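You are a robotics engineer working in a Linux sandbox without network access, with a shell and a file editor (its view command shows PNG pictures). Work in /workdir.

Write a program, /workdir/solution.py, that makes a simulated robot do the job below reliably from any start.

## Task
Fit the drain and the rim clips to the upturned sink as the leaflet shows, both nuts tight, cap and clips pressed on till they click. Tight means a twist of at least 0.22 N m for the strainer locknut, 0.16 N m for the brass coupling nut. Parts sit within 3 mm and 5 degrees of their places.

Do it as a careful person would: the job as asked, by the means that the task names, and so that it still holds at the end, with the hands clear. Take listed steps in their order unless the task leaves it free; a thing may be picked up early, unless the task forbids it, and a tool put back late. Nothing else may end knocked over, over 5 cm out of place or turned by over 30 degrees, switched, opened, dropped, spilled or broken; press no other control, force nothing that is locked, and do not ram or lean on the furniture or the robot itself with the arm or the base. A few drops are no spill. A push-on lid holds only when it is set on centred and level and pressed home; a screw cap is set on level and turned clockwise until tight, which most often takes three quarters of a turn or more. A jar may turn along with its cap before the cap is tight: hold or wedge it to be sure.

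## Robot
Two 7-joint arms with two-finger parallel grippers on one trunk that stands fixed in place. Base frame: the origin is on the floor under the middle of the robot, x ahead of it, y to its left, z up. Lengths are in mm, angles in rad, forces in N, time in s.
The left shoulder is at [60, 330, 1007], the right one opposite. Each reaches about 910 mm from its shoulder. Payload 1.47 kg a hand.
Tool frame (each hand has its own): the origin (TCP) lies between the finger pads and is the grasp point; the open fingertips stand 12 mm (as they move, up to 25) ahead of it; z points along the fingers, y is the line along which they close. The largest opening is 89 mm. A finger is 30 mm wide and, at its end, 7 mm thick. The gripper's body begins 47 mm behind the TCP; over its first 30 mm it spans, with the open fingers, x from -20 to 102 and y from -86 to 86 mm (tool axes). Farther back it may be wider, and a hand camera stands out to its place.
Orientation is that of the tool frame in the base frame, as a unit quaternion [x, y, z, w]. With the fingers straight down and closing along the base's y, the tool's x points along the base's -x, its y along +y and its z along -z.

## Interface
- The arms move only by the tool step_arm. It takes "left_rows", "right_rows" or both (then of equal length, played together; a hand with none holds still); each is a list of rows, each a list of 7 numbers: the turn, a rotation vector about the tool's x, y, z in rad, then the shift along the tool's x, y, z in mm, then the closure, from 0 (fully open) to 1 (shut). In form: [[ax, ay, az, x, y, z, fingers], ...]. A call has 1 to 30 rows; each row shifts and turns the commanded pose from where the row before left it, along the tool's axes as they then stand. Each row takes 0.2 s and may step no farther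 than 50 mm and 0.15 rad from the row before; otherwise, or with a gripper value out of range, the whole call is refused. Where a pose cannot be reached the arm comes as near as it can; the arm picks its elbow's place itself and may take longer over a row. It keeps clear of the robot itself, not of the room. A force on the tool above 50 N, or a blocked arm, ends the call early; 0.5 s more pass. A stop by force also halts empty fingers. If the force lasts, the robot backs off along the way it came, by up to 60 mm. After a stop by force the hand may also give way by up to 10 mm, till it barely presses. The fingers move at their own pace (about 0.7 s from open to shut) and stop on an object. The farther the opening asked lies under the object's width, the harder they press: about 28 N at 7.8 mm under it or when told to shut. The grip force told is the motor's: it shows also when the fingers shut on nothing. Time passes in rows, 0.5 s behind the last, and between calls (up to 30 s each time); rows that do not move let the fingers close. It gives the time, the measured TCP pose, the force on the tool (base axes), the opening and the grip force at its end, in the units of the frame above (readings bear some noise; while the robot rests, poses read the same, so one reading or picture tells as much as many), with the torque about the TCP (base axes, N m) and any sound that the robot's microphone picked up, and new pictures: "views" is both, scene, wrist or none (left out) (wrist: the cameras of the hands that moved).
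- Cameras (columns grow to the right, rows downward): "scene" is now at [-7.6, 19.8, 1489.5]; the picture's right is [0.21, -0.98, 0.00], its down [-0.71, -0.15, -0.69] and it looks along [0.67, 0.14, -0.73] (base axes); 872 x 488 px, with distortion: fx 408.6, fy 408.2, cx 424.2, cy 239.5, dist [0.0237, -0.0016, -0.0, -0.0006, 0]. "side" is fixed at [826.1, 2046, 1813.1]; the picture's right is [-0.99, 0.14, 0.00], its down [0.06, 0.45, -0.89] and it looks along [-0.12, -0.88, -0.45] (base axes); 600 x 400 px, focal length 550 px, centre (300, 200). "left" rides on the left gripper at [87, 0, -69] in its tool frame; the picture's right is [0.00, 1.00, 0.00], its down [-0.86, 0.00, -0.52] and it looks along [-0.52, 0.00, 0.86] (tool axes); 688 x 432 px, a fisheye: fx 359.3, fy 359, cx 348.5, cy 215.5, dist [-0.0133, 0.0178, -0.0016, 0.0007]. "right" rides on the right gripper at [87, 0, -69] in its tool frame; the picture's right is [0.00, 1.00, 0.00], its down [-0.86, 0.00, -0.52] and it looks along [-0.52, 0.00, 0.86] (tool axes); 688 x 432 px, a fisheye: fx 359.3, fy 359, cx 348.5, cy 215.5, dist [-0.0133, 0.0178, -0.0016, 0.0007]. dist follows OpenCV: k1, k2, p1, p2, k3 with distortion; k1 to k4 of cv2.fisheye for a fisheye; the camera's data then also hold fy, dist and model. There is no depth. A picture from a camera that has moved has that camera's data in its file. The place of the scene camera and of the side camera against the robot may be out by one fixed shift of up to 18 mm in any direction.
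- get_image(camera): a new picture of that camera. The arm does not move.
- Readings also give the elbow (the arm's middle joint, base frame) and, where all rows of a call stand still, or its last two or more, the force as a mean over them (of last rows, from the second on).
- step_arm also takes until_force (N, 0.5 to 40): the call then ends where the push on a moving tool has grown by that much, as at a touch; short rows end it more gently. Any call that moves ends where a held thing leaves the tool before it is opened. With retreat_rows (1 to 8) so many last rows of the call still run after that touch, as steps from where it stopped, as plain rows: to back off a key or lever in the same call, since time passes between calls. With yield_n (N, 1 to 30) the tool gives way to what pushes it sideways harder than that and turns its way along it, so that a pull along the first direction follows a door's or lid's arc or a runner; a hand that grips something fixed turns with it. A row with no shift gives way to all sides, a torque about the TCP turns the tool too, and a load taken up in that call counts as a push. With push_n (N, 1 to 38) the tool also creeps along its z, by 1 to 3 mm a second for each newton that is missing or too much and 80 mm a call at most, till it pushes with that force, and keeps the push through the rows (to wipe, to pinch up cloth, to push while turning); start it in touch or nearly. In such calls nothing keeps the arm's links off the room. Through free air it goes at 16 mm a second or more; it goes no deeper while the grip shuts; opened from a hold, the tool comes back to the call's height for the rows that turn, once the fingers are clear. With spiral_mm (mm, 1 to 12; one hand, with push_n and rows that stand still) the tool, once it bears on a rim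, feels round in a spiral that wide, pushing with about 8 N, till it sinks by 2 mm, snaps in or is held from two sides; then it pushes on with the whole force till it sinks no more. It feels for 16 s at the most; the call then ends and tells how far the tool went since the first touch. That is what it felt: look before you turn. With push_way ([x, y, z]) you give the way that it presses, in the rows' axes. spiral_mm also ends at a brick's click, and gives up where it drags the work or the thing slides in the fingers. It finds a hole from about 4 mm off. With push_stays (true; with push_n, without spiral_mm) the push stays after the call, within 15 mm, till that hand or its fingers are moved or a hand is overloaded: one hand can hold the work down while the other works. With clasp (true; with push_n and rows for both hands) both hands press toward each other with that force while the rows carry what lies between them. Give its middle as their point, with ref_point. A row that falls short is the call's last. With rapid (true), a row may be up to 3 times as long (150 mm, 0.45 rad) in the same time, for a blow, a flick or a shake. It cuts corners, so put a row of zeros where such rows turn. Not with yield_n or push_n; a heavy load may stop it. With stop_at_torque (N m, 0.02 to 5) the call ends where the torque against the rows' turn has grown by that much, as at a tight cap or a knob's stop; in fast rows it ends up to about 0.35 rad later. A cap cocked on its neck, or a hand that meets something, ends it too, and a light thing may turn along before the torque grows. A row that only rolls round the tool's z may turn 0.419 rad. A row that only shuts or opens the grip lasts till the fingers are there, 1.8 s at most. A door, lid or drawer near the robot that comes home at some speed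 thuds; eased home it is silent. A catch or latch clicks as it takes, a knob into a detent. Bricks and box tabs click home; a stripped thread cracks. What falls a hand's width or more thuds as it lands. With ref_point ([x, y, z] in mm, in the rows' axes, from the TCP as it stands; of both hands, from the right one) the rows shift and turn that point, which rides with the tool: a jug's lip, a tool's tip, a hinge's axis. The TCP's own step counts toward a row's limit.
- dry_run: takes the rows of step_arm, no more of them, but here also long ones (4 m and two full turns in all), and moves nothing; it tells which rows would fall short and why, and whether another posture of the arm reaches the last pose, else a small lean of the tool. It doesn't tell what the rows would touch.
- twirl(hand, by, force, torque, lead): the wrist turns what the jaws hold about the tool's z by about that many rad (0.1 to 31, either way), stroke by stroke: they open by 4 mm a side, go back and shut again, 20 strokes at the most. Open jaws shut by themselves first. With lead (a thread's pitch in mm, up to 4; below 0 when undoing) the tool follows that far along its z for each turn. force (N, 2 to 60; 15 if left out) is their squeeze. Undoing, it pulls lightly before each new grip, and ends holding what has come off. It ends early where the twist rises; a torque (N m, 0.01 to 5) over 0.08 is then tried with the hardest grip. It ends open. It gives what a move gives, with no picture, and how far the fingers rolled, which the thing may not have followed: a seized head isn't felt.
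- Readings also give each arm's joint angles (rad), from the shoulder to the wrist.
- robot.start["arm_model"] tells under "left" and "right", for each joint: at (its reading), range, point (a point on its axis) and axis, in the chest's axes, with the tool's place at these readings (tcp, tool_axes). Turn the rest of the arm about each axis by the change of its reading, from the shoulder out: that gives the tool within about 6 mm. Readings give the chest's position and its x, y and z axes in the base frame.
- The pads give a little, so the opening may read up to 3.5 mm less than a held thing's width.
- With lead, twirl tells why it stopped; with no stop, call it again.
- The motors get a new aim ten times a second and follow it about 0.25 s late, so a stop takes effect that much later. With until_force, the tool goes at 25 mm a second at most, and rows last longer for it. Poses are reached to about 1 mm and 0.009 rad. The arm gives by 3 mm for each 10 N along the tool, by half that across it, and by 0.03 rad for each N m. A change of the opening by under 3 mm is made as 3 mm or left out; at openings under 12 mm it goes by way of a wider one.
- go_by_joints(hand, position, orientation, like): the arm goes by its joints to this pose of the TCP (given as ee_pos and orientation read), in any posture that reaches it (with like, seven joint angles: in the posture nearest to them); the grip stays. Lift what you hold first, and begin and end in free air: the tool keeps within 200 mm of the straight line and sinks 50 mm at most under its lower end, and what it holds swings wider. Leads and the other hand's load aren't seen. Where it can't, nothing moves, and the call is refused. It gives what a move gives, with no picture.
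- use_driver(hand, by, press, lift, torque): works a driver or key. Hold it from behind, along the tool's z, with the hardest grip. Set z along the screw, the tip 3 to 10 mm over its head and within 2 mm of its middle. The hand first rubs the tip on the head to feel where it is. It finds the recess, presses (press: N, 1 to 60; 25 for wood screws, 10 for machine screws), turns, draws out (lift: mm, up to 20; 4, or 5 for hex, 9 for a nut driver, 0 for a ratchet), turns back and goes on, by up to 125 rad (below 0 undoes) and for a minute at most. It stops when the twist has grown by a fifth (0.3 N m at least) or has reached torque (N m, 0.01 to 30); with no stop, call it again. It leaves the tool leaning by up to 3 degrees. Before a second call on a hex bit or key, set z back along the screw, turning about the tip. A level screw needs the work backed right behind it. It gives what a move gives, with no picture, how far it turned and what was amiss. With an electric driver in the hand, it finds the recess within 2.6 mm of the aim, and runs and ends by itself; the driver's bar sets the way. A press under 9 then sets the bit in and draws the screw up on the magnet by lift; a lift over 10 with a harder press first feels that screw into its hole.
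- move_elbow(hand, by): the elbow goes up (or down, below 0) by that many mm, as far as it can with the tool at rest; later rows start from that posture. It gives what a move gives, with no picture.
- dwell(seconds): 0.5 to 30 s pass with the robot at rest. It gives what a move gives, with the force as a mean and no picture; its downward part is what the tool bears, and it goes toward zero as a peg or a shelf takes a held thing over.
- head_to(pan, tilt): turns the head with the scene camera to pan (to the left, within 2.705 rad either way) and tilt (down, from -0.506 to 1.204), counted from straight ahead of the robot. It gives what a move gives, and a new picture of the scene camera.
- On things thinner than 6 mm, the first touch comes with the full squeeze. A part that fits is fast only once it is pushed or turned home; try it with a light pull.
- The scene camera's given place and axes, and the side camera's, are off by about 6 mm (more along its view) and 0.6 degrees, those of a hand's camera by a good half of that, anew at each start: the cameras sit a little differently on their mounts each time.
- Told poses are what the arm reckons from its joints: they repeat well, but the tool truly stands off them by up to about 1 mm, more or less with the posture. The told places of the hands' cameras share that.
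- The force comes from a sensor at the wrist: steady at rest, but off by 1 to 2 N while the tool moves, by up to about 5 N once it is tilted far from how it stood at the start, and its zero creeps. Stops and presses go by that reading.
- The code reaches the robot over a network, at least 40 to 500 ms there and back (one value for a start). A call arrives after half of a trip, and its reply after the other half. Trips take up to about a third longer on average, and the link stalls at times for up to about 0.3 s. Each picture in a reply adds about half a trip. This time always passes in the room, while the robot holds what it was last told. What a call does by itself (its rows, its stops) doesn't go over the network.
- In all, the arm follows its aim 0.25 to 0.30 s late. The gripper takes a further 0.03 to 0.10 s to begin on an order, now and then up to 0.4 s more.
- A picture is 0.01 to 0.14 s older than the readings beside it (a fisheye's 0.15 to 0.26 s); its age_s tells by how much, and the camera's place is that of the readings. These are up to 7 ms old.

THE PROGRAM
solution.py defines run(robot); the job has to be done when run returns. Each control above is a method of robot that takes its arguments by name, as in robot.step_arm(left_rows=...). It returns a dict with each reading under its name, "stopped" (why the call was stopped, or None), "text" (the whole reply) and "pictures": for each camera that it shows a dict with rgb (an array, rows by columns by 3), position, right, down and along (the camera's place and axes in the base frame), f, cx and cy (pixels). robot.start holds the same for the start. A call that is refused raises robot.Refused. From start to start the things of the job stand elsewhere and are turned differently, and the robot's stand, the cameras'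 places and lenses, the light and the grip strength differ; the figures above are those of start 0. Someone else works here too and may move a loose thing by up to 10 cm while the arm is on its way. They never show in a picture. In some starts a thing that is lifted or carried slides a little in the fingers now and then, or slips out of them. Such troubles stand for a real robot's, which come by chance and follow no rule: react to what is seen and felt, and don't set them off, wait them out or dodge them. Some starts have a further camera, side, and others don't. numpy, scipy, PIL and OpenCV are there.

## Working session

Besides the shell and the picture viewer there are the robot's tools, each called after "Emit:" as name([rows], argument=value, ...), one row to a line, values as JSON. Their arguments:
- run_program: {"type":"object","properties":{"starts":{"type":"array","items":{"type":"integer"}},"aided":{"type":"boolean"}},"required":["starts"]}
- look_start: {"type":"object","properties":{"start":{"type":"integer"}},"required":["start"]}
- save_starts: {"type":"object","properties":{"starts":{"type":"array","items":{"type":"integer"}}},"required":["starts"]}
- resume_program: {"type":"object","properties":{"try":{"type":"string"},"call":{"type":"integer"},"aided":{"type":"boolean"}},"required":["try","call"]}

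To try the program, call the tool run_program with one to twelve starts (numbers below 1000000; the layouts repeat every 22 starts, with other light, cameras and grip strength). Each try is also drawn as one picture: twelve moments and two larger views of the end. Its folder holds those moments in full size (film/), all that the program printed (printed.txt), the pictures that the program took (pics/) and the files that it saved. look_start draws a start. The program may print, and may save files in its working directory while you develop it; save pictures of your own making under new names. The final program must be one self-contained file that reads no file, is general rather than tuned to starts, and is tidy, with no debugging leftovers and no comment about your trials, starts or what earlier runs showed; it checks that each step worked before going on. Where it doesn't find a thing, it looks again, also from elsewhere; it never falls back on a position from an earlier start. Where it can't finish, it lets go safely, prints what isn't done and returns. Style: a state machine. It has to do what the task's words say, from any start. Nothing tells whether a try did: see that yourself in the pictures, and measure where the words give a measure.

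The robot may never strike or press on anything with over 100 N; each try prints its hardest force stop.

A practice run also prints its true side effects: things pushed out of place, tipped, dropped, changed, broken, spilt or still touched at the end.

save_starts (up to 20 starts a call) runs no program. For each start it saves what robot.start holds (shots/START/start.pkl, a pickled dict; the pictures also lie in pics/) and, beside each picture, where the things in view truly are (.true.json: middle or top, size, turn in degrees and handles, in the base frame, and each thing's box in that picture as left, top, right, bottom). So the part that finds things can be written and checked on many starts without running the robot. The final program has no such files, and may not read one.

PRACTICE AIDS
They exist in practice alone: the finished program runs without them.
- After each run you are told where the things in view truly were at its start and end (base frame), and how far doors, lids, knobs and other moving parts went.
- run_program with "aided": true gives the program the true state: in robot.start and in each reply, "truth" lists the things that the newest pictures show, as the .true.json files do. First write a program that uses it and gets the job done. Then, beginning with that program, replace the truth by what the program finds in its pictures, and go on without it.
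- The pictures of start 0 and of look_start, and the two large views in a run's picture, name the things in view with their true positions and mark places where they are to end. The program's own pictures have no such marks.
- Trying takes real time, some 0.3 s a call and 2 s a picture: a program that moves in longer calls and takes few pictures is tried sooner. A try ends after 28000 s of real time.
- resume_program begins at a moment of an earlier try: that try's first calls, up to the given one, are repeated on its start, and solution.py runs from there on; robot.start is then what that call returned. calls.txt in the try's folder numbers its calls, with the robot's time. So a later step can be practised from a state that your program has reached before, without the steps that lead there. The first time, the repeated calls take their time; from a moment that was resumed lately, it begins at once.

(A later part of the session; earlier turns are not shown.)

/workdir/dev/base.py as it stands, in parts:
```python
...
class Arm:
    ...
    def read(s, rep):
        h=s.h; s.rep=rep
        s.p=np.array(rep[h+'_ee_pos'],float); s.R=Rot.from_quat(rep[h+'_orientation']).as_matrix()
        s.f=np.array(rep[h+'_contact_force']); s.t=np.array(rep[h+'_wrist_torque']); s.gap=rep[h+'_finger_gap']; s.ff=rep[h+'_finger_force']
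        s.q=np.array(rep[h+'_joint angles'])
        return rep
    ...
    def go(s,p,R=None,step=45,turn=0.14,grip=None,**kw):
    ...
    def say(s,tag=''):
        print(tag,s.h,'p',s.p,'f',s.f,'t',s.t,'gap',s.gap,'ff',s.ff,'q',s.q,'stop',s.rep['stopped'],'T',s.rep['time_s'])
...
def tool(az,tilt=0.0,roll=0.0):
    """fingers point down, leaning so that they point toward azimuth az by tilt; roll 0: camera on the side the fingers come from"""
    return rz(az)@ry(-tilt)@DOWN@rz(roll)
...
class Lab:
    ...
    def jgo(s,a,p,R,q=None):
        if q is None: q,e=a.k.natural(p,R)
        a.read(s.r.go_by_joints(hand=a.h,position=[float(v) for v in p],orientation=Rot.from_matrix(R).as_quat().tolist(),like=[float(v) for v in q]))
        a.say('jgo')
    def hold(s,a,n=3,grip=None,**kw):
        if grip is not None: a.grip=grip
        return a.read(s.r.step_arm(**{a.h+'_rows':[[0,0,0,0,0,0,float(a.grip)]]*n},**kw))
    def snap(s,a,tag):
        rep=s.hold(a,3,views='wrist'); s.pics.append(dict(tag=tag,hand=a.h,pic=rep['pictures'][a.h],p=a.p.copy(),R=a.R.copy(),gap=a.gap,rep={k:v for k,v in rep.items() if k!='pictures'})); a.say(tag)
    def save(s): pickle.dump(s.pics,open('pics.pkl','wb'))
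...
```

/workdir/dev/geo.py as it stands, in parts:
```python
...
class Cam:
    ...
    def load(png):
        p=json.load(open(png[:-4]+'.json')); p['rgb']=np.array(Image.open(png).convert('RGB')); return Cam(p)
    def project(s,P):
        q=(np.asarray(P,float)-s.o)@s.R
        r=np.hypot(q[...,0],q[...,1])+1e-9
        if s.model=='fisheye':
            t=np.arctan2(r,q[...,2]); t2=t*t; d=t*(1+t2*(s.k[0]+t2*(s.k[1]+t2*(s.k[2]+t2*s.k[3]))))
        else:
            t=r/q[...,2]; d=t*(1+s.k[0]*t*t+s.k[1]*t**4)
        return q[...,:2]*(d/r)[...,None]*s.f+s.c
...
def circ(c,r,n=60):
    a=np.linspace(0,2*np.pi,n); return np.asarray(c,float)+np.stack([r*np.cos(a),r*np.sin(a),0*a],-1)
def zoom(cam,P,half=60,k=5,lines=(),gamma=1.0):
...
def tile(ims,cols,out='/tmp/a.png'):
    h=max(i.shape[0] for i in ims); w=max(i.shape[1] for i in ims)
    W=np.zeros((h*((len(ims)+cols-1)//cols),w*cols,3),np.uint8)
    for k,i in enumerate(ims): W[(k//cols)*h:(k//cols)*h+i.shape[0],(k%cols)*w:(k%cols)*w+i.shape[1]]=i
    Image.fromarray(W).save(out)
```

Emit:
run_program(starts=[0], aided=true)

```text
start 0: the program ran to its end; ended at 181 s after 89 calls; force stops 0; side effects: none; picture: runs/005_start0/film.png
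truly, at the start (base frame, mm): rubber drain gasket middle [590.0, 345.0, 762.0], turned -90.0 degrees; fiber friction ring middle [590.0, 437.0, 761.0], turned -90.0 degrees; flanged tailpiece washer middle [685.0, 437.0, 766.0], turned -90.0 degrees; chrome tailpiece middle [764.0, -78.0, 789.0], turned -62.0 degrees; strainer locknut middle [685.0, 345.0, 766.0], turned -90.0 degrees; brass coupling nut middle [590.0, -177.0, 760.0], turned -90.0 degrees; pipe dust cap middle [590.0, -85.0, 760.0], turned -90.0 degrees; sink rim clip middle [779.0, 425.0, 759.0], turned -31.0 degrees; sink rim clip middle [570.0, 562.0, 759.0], turned 90.0 degrees; sink rim clip middle [705.0, -292.0, 759.0], turned -113.0 degrees; sink rim clip middle [765.0, -134.0, 759.0], turned 110.0 degrees; upturned bar sink middle [710.0, 130.0, 824.0], turned -90.0 degrees; sink kit board middle [710.0, 130.0, 750.0], turned -90.0 degrees
truly, at the end (base frame, mm): rubber drain gasket middle [590.0, 345.0, 762.0], turned -90.0 degrees; fiber friction ring middle [590.0, 437.0, 761.0], turned -90.0 degrees; flanged tailpiece washer middle [685.0, 437.0, 766.0], turned -90.0 degrees; chrome tailpiece middle [764.0, -78.0, 789.0], turned -62.0 degrees; strainer locknut middle [685.0, 345.0, 766.0], turned -90.0 degrees; brass coupling nut middle [590.0, -177.0, 760.0], turned -90.0 degrees; pipe dust cap middle [590.0, -85.0, 760.0], turned -90.0 degrees; sink rim clip middle [779.0, 425.0, 759.0], turned -31.0 degrees; sink rim clip middle [570.0, 562.0, 759.0], turned 90.0 degrees; sink rim clip middle [705.0, -292.0, 759.0], turned -113.0 degrees; sink rim clip middle [765.0, -134.0, 759.0], turned 110.0 degrees; upturned bar sink middle [710.0, 130.0, 824.0], turned -90.0 degrees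; sink kit board middle [710.0, 130.0, 750.0], turned -90.0 degrees; care kit leaflet middle [754.0, -331.0, 538.0], turned -90.0 degrees
.18  1.33  1.07] stop None T 103.4
washer left p [653.5 419.4 814.4] f [-0.8 -1.1 -0.4] t [ 0.13 -0.11  0.05] gap 88.8 ff 0.1 q [-0.69  0.53  0.59  2.07 -1.95  0.5  -1.1 ] stop None T 116.6
calR right p [ 570.6 -111.4  889.1] f [0.  0.1 0.2] t [-0.02  0.   -0.01] gap 88.8 ff 0.0 q [ 0.18  0.37  0.25  1.8  -0.11  0.99 -1.88] stop None T 125.0
calR right p [ 597.4 -138.4  828.1] f [-0.1  0.   0.2] t [-0.02 -0.02  0.01] gap 88.8 ff 0.1 q [ 0.15  0.5   0.22  1.8  -0.14  0.85 -1.92] stop None T 128.0
calR right p [ 588.1 -140.3  829.3] f [0.2 0.1 0.5] t [-0.02  0.01  0.01] gap 88.8 ff 0.1 q [ 0.28  0.46  0.07  1.83 -0.04  0.85 -1.03] stop None T 132.0
calR right p [ 580.5 -131.2  828.4] f [0.1 0.  0.5] t [0.   0.02 0.  ] gap 88.8 ff 0.1 q [ 0.5   0.46 -0.15  1.85  0.09  0.84  0.31] stop None T 136.6
calR right p [ 585.2 -122.8  828.1] f [0.2 0.  0.3] t [0.   0.02 0.  ] gap 88.8 ff 0.1 q [ 0.66  0.49 -0.32  1.82  0.2   0.85  1.29] stop None T 140.7
calR right p [ 592.9 -121.6  828.3] f [0.3 0.1 0.5] t [-0.02  0.04  0.01] gap 88.8 ff 0.1 q [ 0.81  0.56 -0.5   1.78  0.33  0.89  2.08] stop None T 144.7
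calR right p [ 581.7 -156.3  888.5] f [0.2 0.  0.5] t [0.   0.04 0.01] gap 88.8 ff 0.0 q [ 0.82  0.4  -0.56  1.83  0.25  0.99  2.07] stop None T 147.8
calR right p [ 561.9 -130.2  869.2] f [-0.2 -1.   1.4] t [0.13 0.07 0.07] gap 88.8 ff 0.0 q [ 0.78  0.18 -0.39  2.29 -0.35  0.29  0.73] stop None T 153.2
calR right p [ 589.5 -166.   847.2] f [ 0.5 -0.4 -1.6] t [0.12 0.08 0.04] gap 88.8 ff 0.1 q [ 0.51  0.41 -0.35  1.91  0.64  0.89  1.33] stop None T 158.4
fingR right p [ 589.5 -166.   847.1] f [ 0.5 -0.5 -1.5] t [0.13 0.07 0.03] gap 71.0 ff 0.1 q [ 0.51  0.41 -0.35  1.91  0.64  0.89  1.33] stop None T 162.2
fingR right p [ 589.5 -166.   847.1] f [ 0.7 -0.6 -1.5] t [0.14 0.1  0.04] gap 58.1 ff 0.1 q [ 0.51  0.41 -0.35  1.91  0.64  0.89  1.33] stop None T 165.7
fingR right p [ 589.5 -165.9  847.1] f [ 0.6 -0.6 -1.7] t [0.15 0.09 0.04] gap 39.9 ff 0.0 q [ 0.51  0.41 -0.35  1.91  0.64  0.89  1.33] stop None T 169.3
fingR right p [ 589.5 -166.   847.1] f [ 0.5 -0.5 -1.6] t [0.14 0.08 0.03] gap 26.7 ff 0.0 q [ 0.51  0.41 -0.35  1.91  0.64  0.89  1.33] stop None T 172.9
fingR right p [ 589.5 -166.   847.1] f [ 0.5 -0.4 -1.6] t [0.13 0.09 0.03] gap 0.0 ff 22.7 q [ 0.51  0.41 -0.35  1.91  0.64  0.89  1.33] stop None T 176.5
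fingR right p [ 589.4 -165.9  847.1] f [ 0.7 -0.3 -1.7] t [0.12 0.11 0.04] gap 88.8 ff 0.1 q [ 0.51  0.41 -0.35  1.91  0.64  0.89  1.33] stop None T 180.5
```

```bash
cd /workdir; cat > /tmp/t.py <<'E'
import sys,pickle; sys.path.insert(0,'dev')
from geo import *
D=pickle.load(open('runs/005_start0/pics.pkl','rb'))
ims=[]
for d in D:
    c=Cam(d['pic'])
    if d['tag'] in('drain','tab','washer'):
        P={'drain':[710,130,880.],'tab':[652,260,760.],'washer':[685,437,766.]}[d['tag']]
        ims.append(zoom(c,P,110,2)[::-1,::-1]); print(d['tag'],d['p'],d['R'].T@(c.o-d['p']))
tile(ims,4)
E
python3 /tmp/t.py
```

```text
drain [718.6 125.  939.5] [ 86.14   0.12 -69.92]
drain [710.4 120.1 939.1] [ 86.5    0.4  -70.02]
drain [701.5 125.4 940.3] [ 87.15   0.37 -70.04]
drain [709.8 174.7 941.8] [ 86.09   0.3  -69.74]
drain [668.1 171.5 928.7] [ 86.06   0.18 -69.19]
drain [664.3 176.  920. ] [ 85.64   0.04 -69.37]
tab [652.  270.8 819.4] [ 86.03   0.44 -69.99]
tab [641.6 289.8 812.1] [ 85.75   0.54 -69.54]
tab [662.7 288.8 812. ] [ 86.56   0.67 -69.29]
washer [653.5 419.4 814.4] [ 85.92  -0.67 -69.51]
```

View /tmp/a.png

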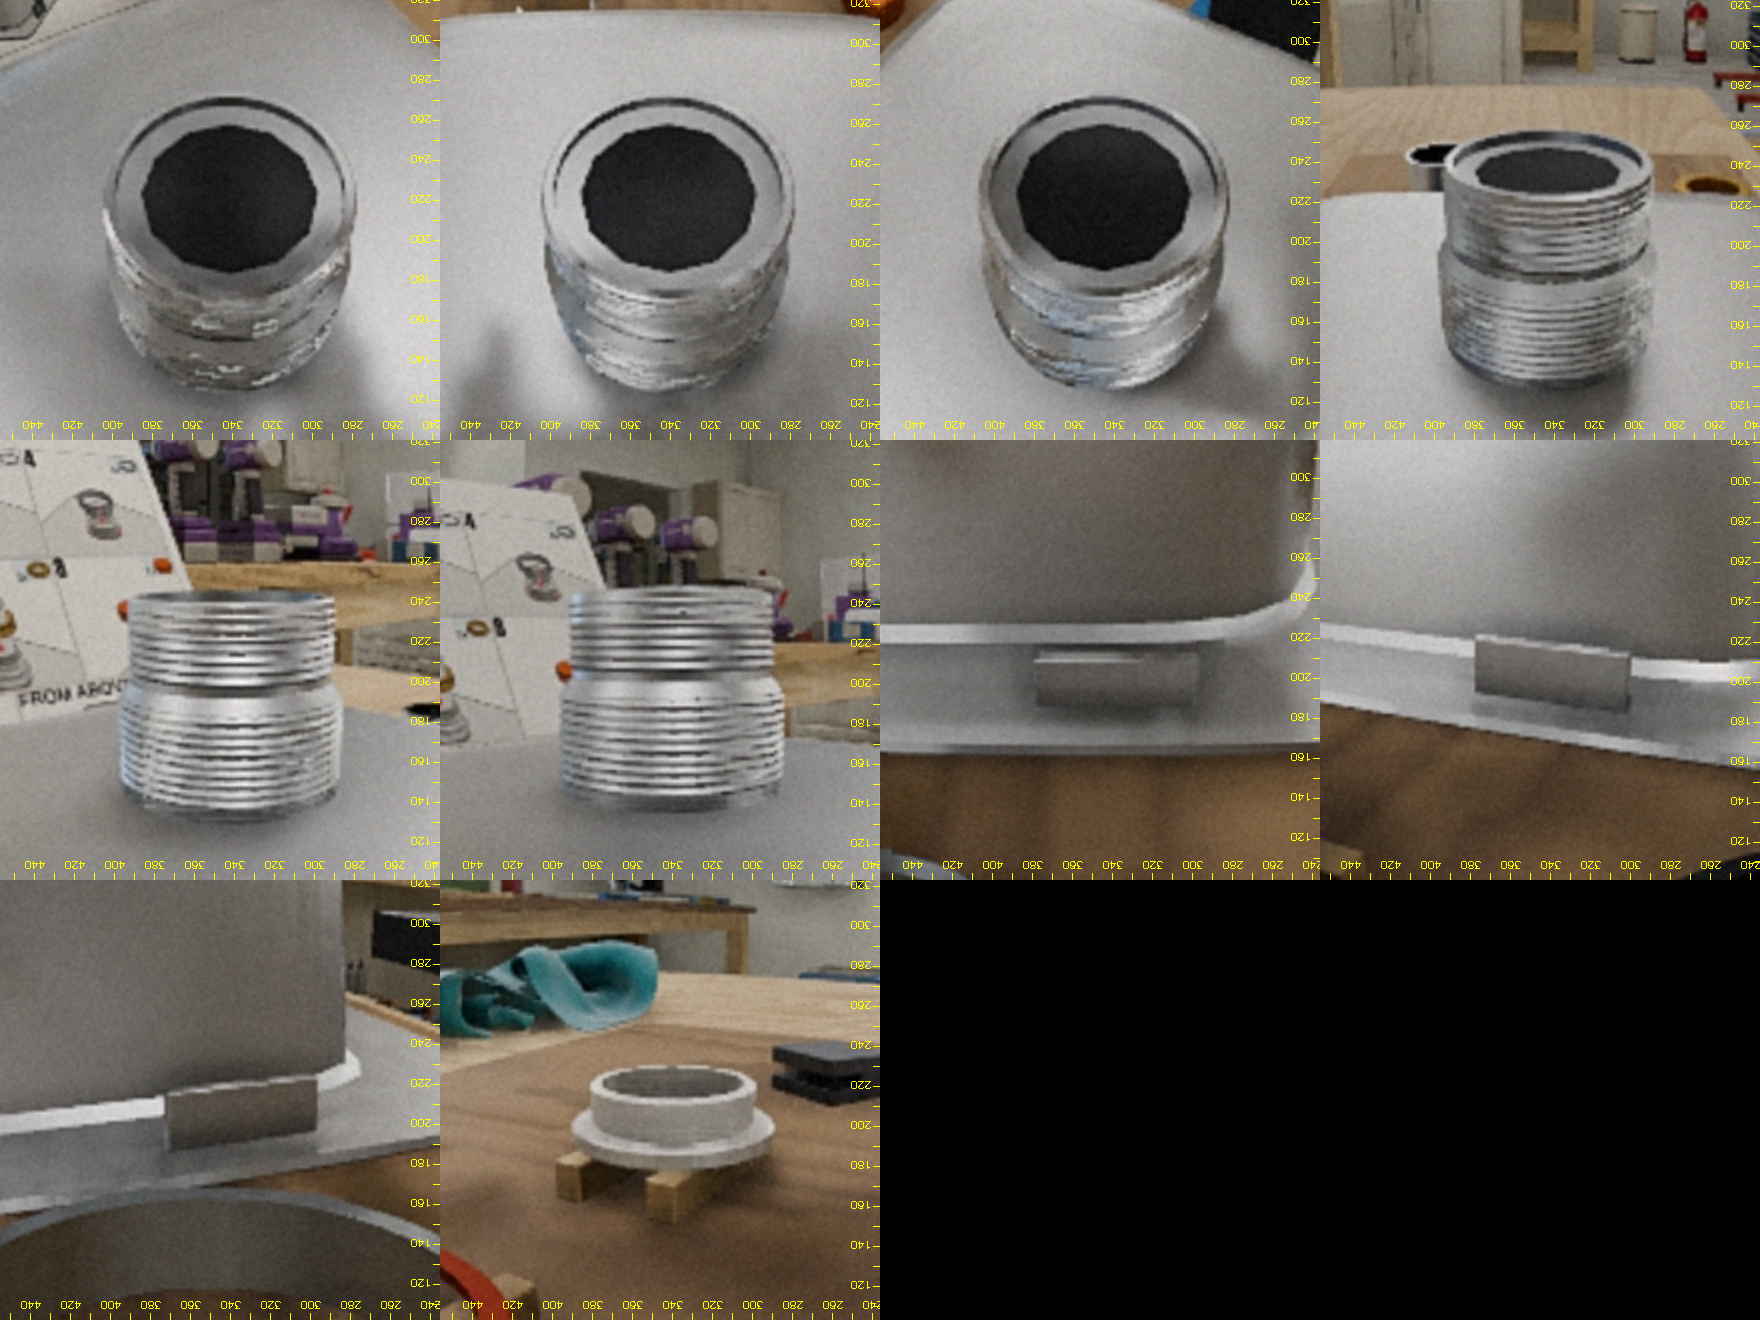

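```bash
cd /workdir; cat >> dev/geo.py <<'E'
from scipy.optimize import least_squares
from scipy.ndimage import map_coordinates, gaussian_filter1d
MP=np.array([86.6,0,-69.4]); a_=np.arcsin(0.516)
MR=np.array([[0,1,0],[-np.cos(a_),0,-0.516],[-0.516,0,np.cos(a_)]]).T
def mounted(d,m,told=False):
    c=Cam(d['pic'])
    if told:
        R=c.R@MR.T; p=c.o-R@MP
    else: R,p=d['R'],d['p']
    c.o=p+R@(MP+m[:3]); c.R=R@Rot.from_rotvec(m[3:6]/1000).as_matrix()@MR
    return c
def edges(cam,P,T,w,pol=0,chan=None):
    uv=cam.project(P); t=cam.project(P+0.1*T)-uv; t/=np.linalg.norm(t,axis=1)[:,None]+1e-9
    n=np.stack([t[:,1],-t[:,0]],1); s=np.arange(-w-2,w+2.01,0.5)
    img=cam.rgb.astype(np.float32) if chan is None else chan(cam.rgb.astype(np.float32))[...,None]
    prof=0
    for k in(-1,0,1):
        q=(uv[:,None]+s[None,:,None]*n[:,None]+k*t[:,None]).astype(np.float32)
        prof=prof+cv2.remap(img,q[...,0],q[...,1],cv2.INTER_LINEAR).reshape(len(P),len(s),-1)/3
    g=gaussian_filter1d(prof,1.5,axis=1,order=1)*2
    g=np.linalg.norm(g,axis=2) if pol==0 else pol*g.mean(2)
    i=g[:,4:-4].argmax(1)+4; r=np.arange(len(P)); a,b,c=g[r,i-1],g[r,i],g[r,i+1]
    off=s[i]+0.5*np.clip(0.5*(a-c)/np.minimum(a-2*b+c,-1e-6),-1,1)
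    h,wd=cam.rgb.shape[:2]
    ok=(b>3)&(uv[:,0]>w+3)&(uv[:,0]<wd-w-3)&(uv[:,1]>w+3)&(uv[:,1]<h-w-3)&(i>4)&(i<len(s)-5)
    return uv+off[:,None]*n,n,ok
def ring(c,r,n=72):
    a=np.arange(n)*2*np.pi/n; return np.asarray(c,float)+np.stack([r*np.cos(a),r*np.sin(a),0*a],-1),np.stack([-np.sin(a),np.cos(a),0*a],-1)
def solve(model,x,widths=(12,6,3,2),prior=None):
    x=np.array(x,float)
    for w in widths:
        M=[edges(c,P,T,w,*o) for c,P,T,*o in model(x)]
        def res(x):
            r=[((c.project(P)-q)*n).sum(1)[ok] for (c,P,T,*o),(q,n,ok) in zip(model(x),M)]
            if prior is not None: r.append(prior(x))
            return np.concatenate(r)
        x=least_squares(res,x,loss='cauchy',f_scale=max(0.5,w/5),max_nfev=20).x
    r=res(x); return x,np.median(np.abs(r)),len(r)
E
cat > /tmp/t.py <<'E'
import sys,pickle; sys.path.insert(0,'dev')
from geo import *
D=pickle.load(open('runs/005_start0/pics.pkl','rb'))
red=lambda im: im[...,0]-im[...,1]
def near(c,C,P,T):  return ((P-C)[:,:2]@(c.o-C)[:2])>0
for told in (False,True):
    V=[d for d in D if d['tag']=='calL']
    def model(x):
        out=[]
        for d in V:
            c=mounted(d,x[:6],told); C=x[6:9]
            for r,sg in((x[9],1),(x[10],-1)):
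                P,T=ring(C,r); vis=((P-C)[:,:2]*(c.o-P)[:,:2]).sum(1)*sg>0
                P[vis,2]-=2; out.append((c,P,T,0,red))
        return out
    x,e,n=solve(model,[0,0,0,0,0,0,590,437,762,30,26],(8,5,4,3,2))
    print('L',told,x,e,n)
    if not told: mL=x[:6]
    V=[d for d in D if d['tag']=='calR']
    def model(x):
        out=[]
        for d in V:
            c=mounted(d,x[:6],told); C=x[6:9]
            P,T=ring(C,x[9]); vis=((P-C)[:,:2]*(mounted(d,np.zeros(6)).o-P)[:,:2]).sum(1)<0
            P0,_=ring([590,-85,769],22.5); vis=((P0-[590,-85,769])[:,:2]*(mounted(d,np.zeros(6)).o-P0)[:,:2]).sum(1)<0
            out.append((c,P[vis],T[vis],0,red))
            P,T=ring(x[10:13],x[13]); out.append((c,P,T))
        return out
    x,e,n=solve(model,[0,0,0,0,0,0,590,-85,769,22.5,590,-177,769,19.5],(10,6,4,3,2))
    print('R',told,x,e,n)
    if not told: mR=x[:6]
pickle.dump((mL,mR),open('dev/m0.pkl','wb'))
E
python3 /tmp/t.py
```

```text
L False [-11.58  -1.63  18.85  35.85 -17.75 -95.6  589.72 436.27 764.32  23.32  23.96] 0.5233441582077759 1000
R False [   5.85   -0.62   -5.51   -3.35   -7.23   -4.71  589.66  -85.    767.89   22.54  589.96 -177.17  769.21   19.26] 0.16787455473868568 1036
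L True [-11.37  -1.75  19.32  26.85 -17.87 -79.44 590.17 436.15 764.49  23.39  24.03] 0.5148458106754082 968
R True [   5.     -0.82   -4.52   -3.44   -5.42   -6.36  588.88  -84.86  767.37   22.36  589.3  -176.4   768.38   19.18] 0.23030561700659202 1036
```

```bash
cd /workdir; cat > /tmp/t.py <<'E'
import sys,pickle; sys.path.insert(0,'dev')
from geo import *
D=pickle.load(open('runs/005_start0/pics.pkl','rb'))
red=lambda im: 200*(im[...,0]-im[...,1])/(im[...,0]+im[...,1]+20)
mL,mR=pickle.load(open('dev/m0.pkl','rb'))
V=[d for d in D if d['tag']=='calL']
for pol in (1,-1):
    def model(x):
        out=[]
        for d in V:
            c=mounted(d,x[:6]); C=x[6:9]; c0=mounted(d,np.zeros(6))
            for r,sg in((x[9],1),(x[10],-1)):
                P,T=ring(C,r); P0,_=ring([590,437,762],r); vis=((P0-[590,437,762])[:,:2]*(c0.o-P0)[:,:2]).sum(1)*sg>0
                P[vis,2]-=2; out.append((c,P,T,pol*sg,red))
        return out
    x,e,n=solve(model,[0,0,0,0,0,0,590,437,762,30,26],(16,8,4,3,2))
    print('L',pol,x,e,n)
    if e<0.3: mL=x[:6]
pickle.dump((mL,mR),open('dev/m0.pkl','wb'))
ims=[]
for tag,m in(('fingL',mL),('fingR',mR)):
  for d in [d for d in D if d['tag']==tag][-1::-2]:
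    c=mounted(d,m); g=d['gap']/2
    L=[]
    for s in(1,-1):
      for z in (12,25):
        L.append(np.array([[15,s*g,-30],[15,s*g,z],[-15,s*g,z],[-15,s*g,-30]])@d['R'].T+d['p'])
    ims.append(zoom(c,(348,330),200,2,L,0.5)[130:620]); print(d['gap'])
tile([ims[i] for i in (0,3,1,4,2,5)],2)
E
python3 /tmp/t.py
```

```text
L 1 [ -4.73   1.82   2.51  -3.46  -4.33   6.83 589.63 436.18 762.95  29.91  25.76] 0.55092528588429 1283
L -1 [ -4.74   1.61   3.67  -5.43  -5.17   8.06 589.64 436.24 762.02  24.96  30.52] 0.5609401014634526 1223
88.8
26.7
58.1
88.8
26.7
58.1
```

View /tmp/a.png

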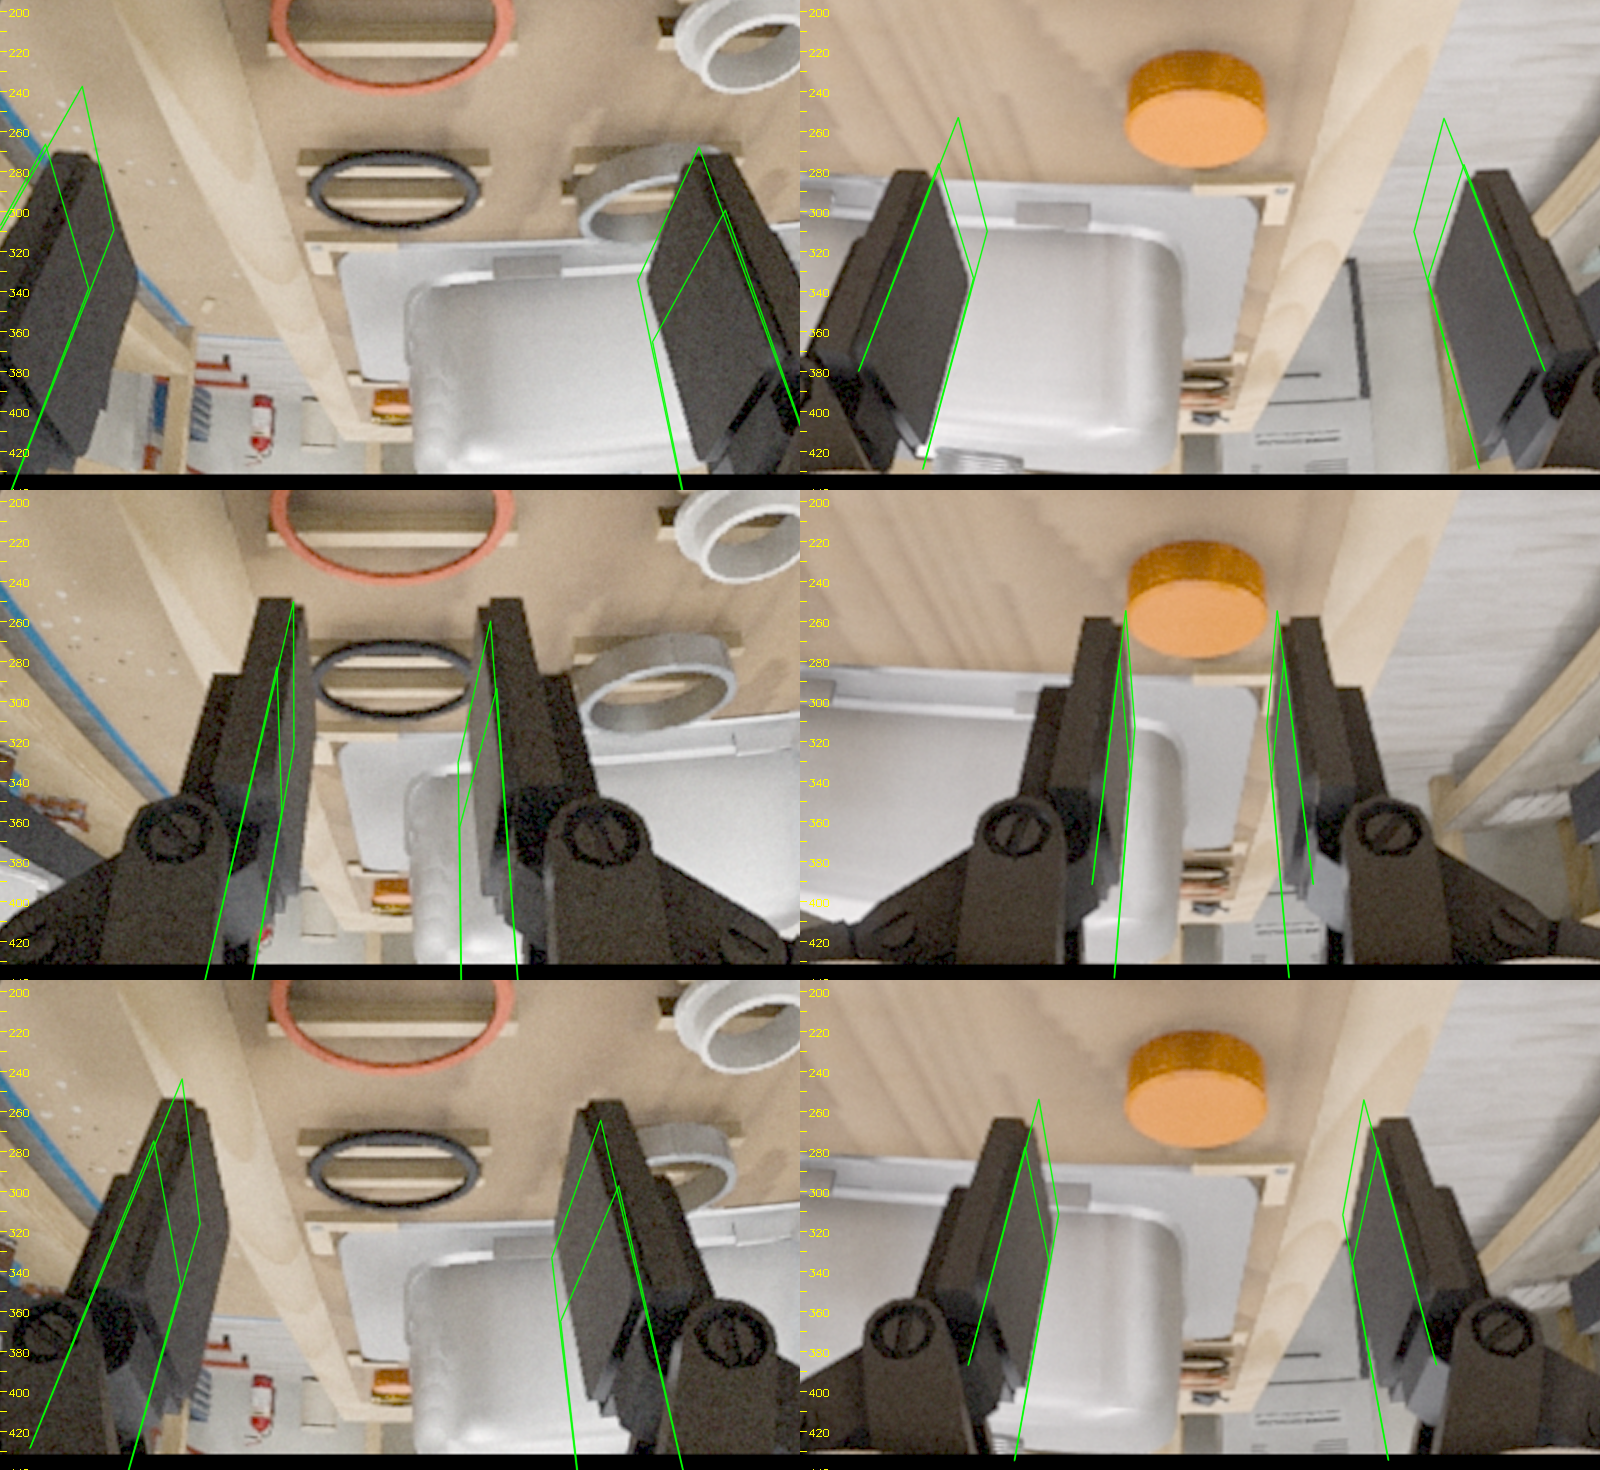

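```bash
cd /workdir; cat > /tmp/t.py <<'E'
import sys,pickle; sys.path.insert(0,'dev')
from geo import *
D=pickle.load(open('runs/005_start0/pics.pkl','rb'))
mL,mR=pickle.load(open('dev/m0.pkl','rb'))
lum=lambda im: im.mean(2)
def seg(a,b,n): 
    a,b=np.array(a,float),np.array(b,float); return a+(b-a)*np.linspace(0,1,n)[:,None],np.tile((b-a)/np.linalg.norm(b-a),(n,1))
def fing(g,zt,hw,th,dy=0):
    out=[]
    for s in(1,-1):
        y=s*(g/2+dy); yo=y+s*th
        for P,T in [seg([-hw,y,zt-28],[-hw,y,zt-4],12),seg([-hw+4,y,zt],[hw-4,y,zt],12),seg([hw,y+s*2.5,zt],[hw,yo-s*1.2,zt],5),seg([hw,yo,zt-2],[hw,yo,zt-10],6)]:
            out.append((P,T*s))
    return np.concatenate([o[0] for o in out]),np.concatenate([o[1] for o in out])
def tc(d,m):
    e=dict(d); e['p']=np.zeros(3); e['R']=np.eye(3); return mounted(e,m)
V=[d for d in D if d['hand']=='right' and d['gap']>88]
for pol in(1,-1):
    x,e,n=solve(lambda x:[(tc(d,mR),*fing(88.8,*x),pol,lum) for d in V],[12,15,7,0],(5,3,2)); print(pol,x,e,n)
    if n>500: F=x; PO=pol
for d in [d for d in D if d['tag']=='fingR']:
    if d['gap']>5:
        x,e,n=solve(lambda x:[(tc(d,mR),*fing(d['gap'],x[0],F[1],F[2],x[1]),PO,lum)],[25-13*(d['gap']/88.8)**2,0],(5,3,2)); print(d['gap'],x,e,n)
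for h in('left','right'):
    V=[d for d in D if d['hand']==h and d['gap']>88]
    for VV in (V,V[:1],V[5:6]):
        x,e,n=solve(lambda x:[(tc(d,x),*fing(88.8,*F),PO,lum) for d in VV],np.zeros(6),(22,12,6,3,2),prior=lambda x:x/np.array([30,30,30,20,20,20])); print(h,x,e,n)
print(mR)
# left: drain disc multi-view
V=[d for d in D if d['tag']=='drain'][:4]; Vf=[d for d in D if d['hand']=='left' and d['gap']>88]
def model(x): return [(tc(d,x[:6]),*fing(88.8,*F),PO,lum) for d in Vf[:4]]+[(mounted(d,x[:6]),*ring(x[6:9],x[9]),0,lum) for d in V]
x,e,n=solve(model,[-4.7,1.8,3,-3,-4,7,710,130,895,16],(8,5,3,2)); print(x,e,n); mL=x[:6]
pickle.dump((mL,mR),open('dev/m0.pkl','wb'))
ims=[]
for d in [d for d in D if d['tag']=='drain'][1::2]:
    c=mounted(d,mL); C=x[6:9]*[1,1,0]
    ims.append(zoom(c,[710,130,878.],80,4,[circ(x[6:9],x[9]),circ(C+[0,0,897],22.5),circ(C+[0,0,897],21),circ(C+[0,0,880],22.5),circ(C+[0,0,875],25),circ(C+[0,0,852],25)])[::-1,::-1])
tile(ims,3)
E
python3 /tmp/t.py
```

```text
1 [10.62 14.77  7.62  0.29] 0.3376170243494694 698
-1 [11.62 15.69  9.48 -0.8 ] 0.4342985723191516 82
71.0 [16.78  0.15] 0.2587919272120577 70
58.1 [19.94  0.01] 0.17805117040436386 63
39.9 [22.65  0.2 ] 0.33381112130480306 70
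26.7 [23.58  0.27] 0.3197108663794891 70
88.8 [10.61  0.3 ] 0.30626573844377714 70
left [ -4.05   1.67   2.63  -0.   -11.66  -1.  ] 0.2280957316249721 1339
left [-4.47  1.8   2.5   0.67 -7.36 -0.42] 0.10521955236879199 74
left [-4.55  1.55  2.39 -1.12 -6.18 -1.44] 0.07859887149495123 74
right [ 5.6  -0.77 -5.8  -4.68 -4.02 -3.72] 0.07221583343282309 704
right [ 5.49 -0.78 -5.97 -4.72 -2.52 -3.75] 0.06375471236471904 75
right [ 5.66 -0.87 -5.74 -5.24 -4.66 -4.15] 0.06657715887723345 76
[ 5.85 -0.62 -5.51 -3.35 -7.23 -4.71]
[ -4.26   1.18   2.77  -2.28 -10.88  -3.79 709.41 129.39 894.92  16.02] 0.22035879689164883 544
```

View /tmp/a.png

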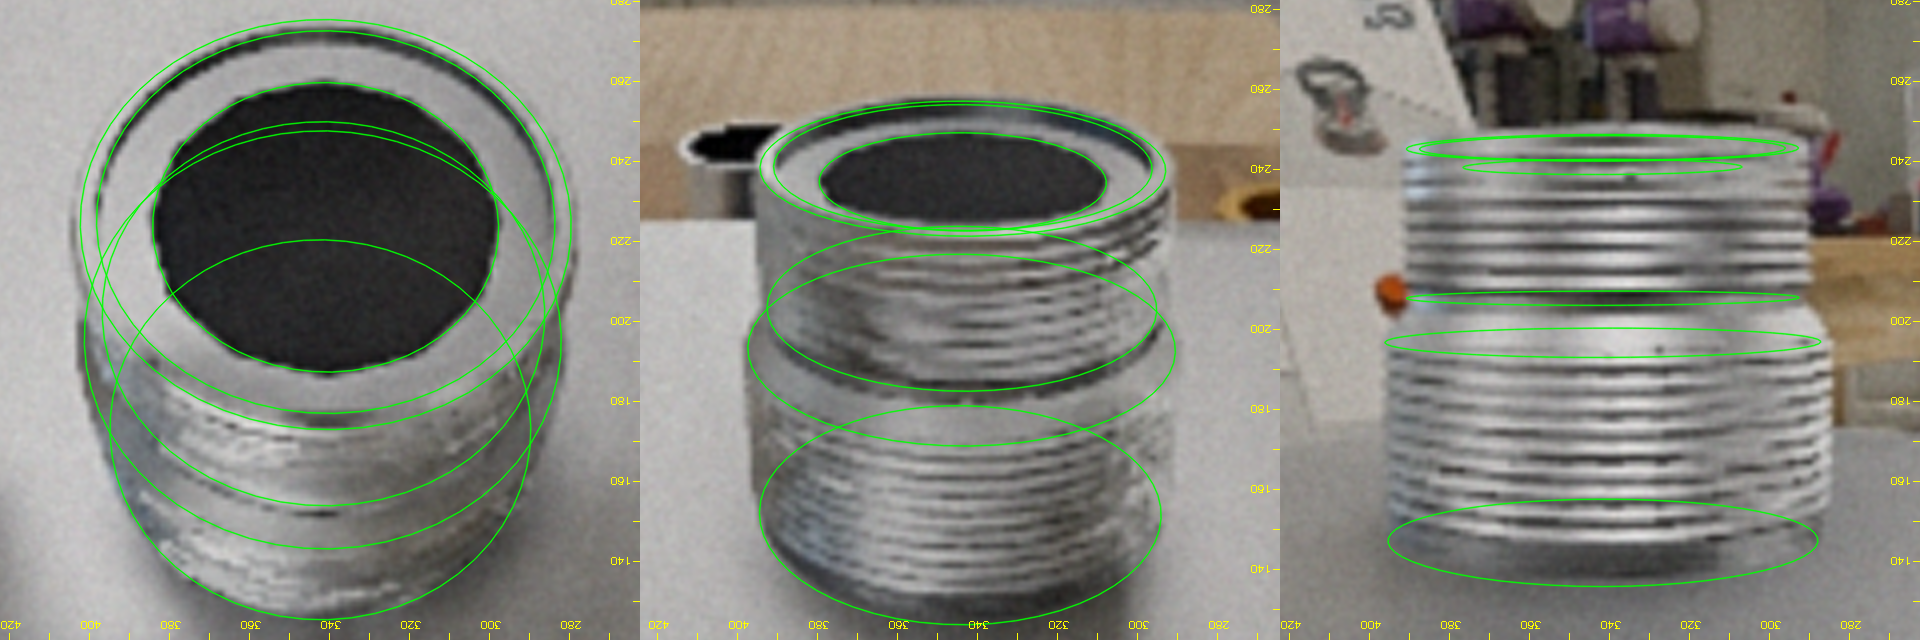

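```bash
cd /workdir; cat >> dev/base.py <<'E'
def tip(g): return np.sqrt(55**2-(g/2-8.3)**2)-29.8
def clo(g): return float(np.clip(1-g/88.8,0,1))
def truth(rep,*names):
    t=rep.get('truth') or []
    if isinstance(t,dict): t=t.get('things',[])
    for o in t:
        if any(n in o['name'] for n in names): print('    truth',o['name'],o['centre'],o.get('yaw'),o.get('tilt'),o.get('foot_top_z'))
def extra(rep):
    skip=('time_s','left_','right_','chest','head pan','truth')
    for l in rep['text'].split('\n'):
        if not l.startswith(skip): print('    >',l[:300])
E
cat > dev/e3.py <<'E'
def run(robot):
    B=Lab(robot); L,R=B.L,B.R; d=np.radians
    B.jgo(R,[450,-330,1050],tool(d(-45)))
    T=tool(d(180))
    B.jgo(L,[520,330,1000],T)
    dr=np.array([709.5,129.5])
    def carry(name,xy,zb,dia,ask,below,zend,f=4):
        L.go([*xy,840],T,grip=clo(dia+14))
        z=zb-below+tip(dia)
        L.go([*xy,z],T,step=20); B.hold(L,2); L.say('down')
        B.hold(L,1,clo(ask)); extra(L.rep); B.snap(L,'grip '+name); truth(L.rep,name)
        L.go([*xy,940],T,step=30); L.go([*dr,940],T); L.go([*dr,900+z-zb],T); B.snap(L,'over '+name); truth(L.rep,name)
        L.go([*dr,zend+z-zb],T,step=4,until_force=f); extra(L.rep); B.snap(L,'on '+name); truth(L.rep,name)
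    def leave(name,dia):
        B.hold(L,1,clo(dia+12)); extra(L.rep); L.go([*dr,945],T,step=30); B.snap(L,'left '+name); truth(L.rep,name); L.go([640,330,945],T)
    carry('gasket',(589.6,344.3),760,60,57,4,857.5); leave('gasket',60)
    carry('fiber',(589.6,436.3),760,60,57,4,857.5); leave('fiber',60)
    carry('locknut',(684.6,344.3),760,59,50,-2,856)
    for i in range(3):
        L.read(robot.twirl(hand='left',by=12.0,force=20,torque=0.3,lead=2.0)); extra(L.rep); L.say('twirl'); L.grip=clo(L.gap)
        B.snap(L,'tw'); truth(L.rep,'locknut')
    B.save()
E
cat dev/base.py dev/e3.py > solution.py
```

```text
(no output)
```

Emit:
run_program(starts=[0], aided=true)

```text
start 0: the program ran to its end; ended at 192 s after 49 calls; force stops 0; side effects: none; picture: runs/006_start0/film.png
truly, at the start (base frame, mm): rubber drain gasket middle [590.0, 345.0, 762.0], turned -90.0 degrees; fiber friction ring middle [590.0, 437.0, 761.0], turned -90.0 degrees; flanged tailpiece washer middle [685.0, 437.0, 766.0], turned -90.0 degrees; chrome tailpiece middle [764.0, -78.0, 789.0], turned -62.0 degrees; strainer locknut middle [685.0, 345.0, 766.0], turned -90.0 degrees; brass coupling nut middle [590.0, -177.0, 760.0], turned -90.0 degrees; pipe dust cap middle [590.0, -85.0, 760.0], turned -90.0 degrees; sink rim clip middle [779.0, 425.0, 759.0], turned -31.0 degrees; sink rim clip middle [570.0, 562.0, 759.0], turned 90.0 degrees; sink rim clip middle [705.0, -292.0, 759.0], turned -113.0 degrees; sink rim clip middle [765.0, -134.0, 759.0], turned 110.0 degrees; upturned bar sink middle [710.0, 130.0, 824.0], turned -90.0 degrees; sink kit board middle [710.0, 130.0, 750.0], turned -90.0 degrees
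truly, at the end (base frame, mm): rubber drain gasket middle [588.0, 345.0, 762.0], turned -89.0 degrees; fiber friction ring middle [710.0, 131.0, 853.0], turned -90.0 degrees; flanged tailpiece washer middle [685.0, 437.0, 766.0], turned -90.0 degrees; chrome tailpiece middle [764.0, -78.0, 789.0], turned -62.0 degrees; strainer locknut middle [709.0, 131.0, 865.0], turned -89.0 degrees; brass coupling nut middle [590.0, -177.0, 760.0], turned -90.0 degrees; pipe dust cap middle [590.0, -85.0, 760.0], turned -90.0 degrees; sink rim clip middle [779.0, 425.0, 759.0], turned -31.0 degrees; sink rim clip middle [570.0, 563.0, 758.0], turned 90.0 degrees; sink rim clip middle [705.0, -292.0, 759.0], turned -113.0 degrees; sink rim clip middle [765.0, -134.0, 759.0], turned 110.0 degrees; upturned bar sink middle [709.0, 131.0, 824.0], turned -90.0 degrees; sink kit board middle [710.0, 130.0, 750.0], turned -90.0 degrees; sink leaflet middle [1008.0, 103.0, 873.0], turned -92.0 degrees
  0.1 -0.1] t [-0.01 -0.04  0.  ] gap 71.9 ff 0.1 q [-0.03  0.74  0.01  1.53 -0.01  0.87 -0.01] stop None T 66.9
    > left joints allow a turn about the tool's z of: [3.491, -3.491]
grip locknut left p [684.6 344.2 782.3] f [-0.1  0.1  0.1] t [-0.02 -0.04  0.01] gap 59.1 ff 24.1 q [-0.03  0.74  0.01  1.53 -0.01  0.87 -0.01] stop None T 69.7
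    truth strainer locknut [685.0, 345.0, 767.0] -90.0 0 [760.0, 773.0]
over locknut left p [709.7 129.6 923.5] f [-0.4  0.  -1. ] t [ 0.   -0.06  0.  ] gap 59.1 ff 23.9 q [ 0.27  0.84  0.06  0.94 -0.05  1.36  0.32] stop None T 76.6
    truth strainer locknut [710.0, 130.0, 908.0] -91.0 0 [901.0, 914.0]
    > left joints allow a turn about the tool's z of: [3.665, -2.967]
    > stopped in row 11 (left hand): the force on the tool changed by as much as was asked; the commanded pose now lies on the row's line, as far along as the tool got
on locknut left p [709.1 129.6 889.5] f [-0.5  0.1 -0.2] t [ 0.   -0.05  0.  ] gap 59.1 ff 23.5 q [ 0.26  0.85  0.06  1.01 -0.04  1.28  0.33] stop None T 81.3
    truth strainer locknut [710.0, 130.0, 874.0] -90.0 0 [867.0, 880.0]
    > fingers rolled: 12.008
    > strokes: 5
twirl left p [707.9 129.3 886.2] f [-0.6 -0.4 -0.2] t [ 0.05 -0.08  0.  ] gap 73.6 ff 0.1 q [ 0.07  0.89  0.43  1.01 -0.34  1.31 -2.12] stop None T 122.5
tw left p [707.9 129.3 886.2] f [-0.6 -0.3 -0.4] t [ 0.04 -0.08  0.  ] gap 73.6 ff 0.1 q [ 0.07  0.89  0.43  1.01 -0.34  1.31 -2.12] stop None T 124.0
    truth strainer locknut [709.0, 131.0, 870.0] -58.0 0 [863.0, 876.0]
    > fingers rolled: 12.008
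    > strokes: 5
twirl left p [708.2 130.8 883.8] f [-0.2 -0.3 -0.4] t [ 0.04 -0.03  0.  ] gap 73.6 ff 0.0 q [ 0.12  0.85  0.33  1.07 -0.26  1.25 -1.58] stop None T 173.5
tw left p [708.1 130.8 883.8] f [-0.3 -0.2 -0.5] t [ 0.04 -0.04  0.  ] gap 73.6 ff 0.1 q [ 0.11  0.85  0.33  1.07 -0.26  1.25 -1.58] stop None T 175.0
    truth strainer locknut [709.0, 131.0, 865.0] -25.0 0 [859.0, 872.0]
    > fingers rolled: 0.698
    > strokes: 2
    > stopped: the twist at the wrist rose to the torque asked for
twirl left p [708.  130.5 884. ] f [-0.4 -0.3 -0.5] t [ 0.04 -0.05  0.  ] gap 73.6 ff 0.1 q [ 0.1   0.85  0.34  1.08 -0.27  1.25 -1.7 ] stop the twist at the wrist rose to the torque asked for T 190.1
tw left p [708.  130.5 884. ] f [-0.5 -0.4 -0.4] t [ 0.05 -0.06  0.  ] gap 73.6 ff 0.0 q [ 0.1   0.85  0.34  1.08 -0.27  1.25 -1.7 ] stop None T 191.6
    truth strainer locknut [709.0, 131.0, 865.0] -89.0 0 [858.0, 871.0]
```

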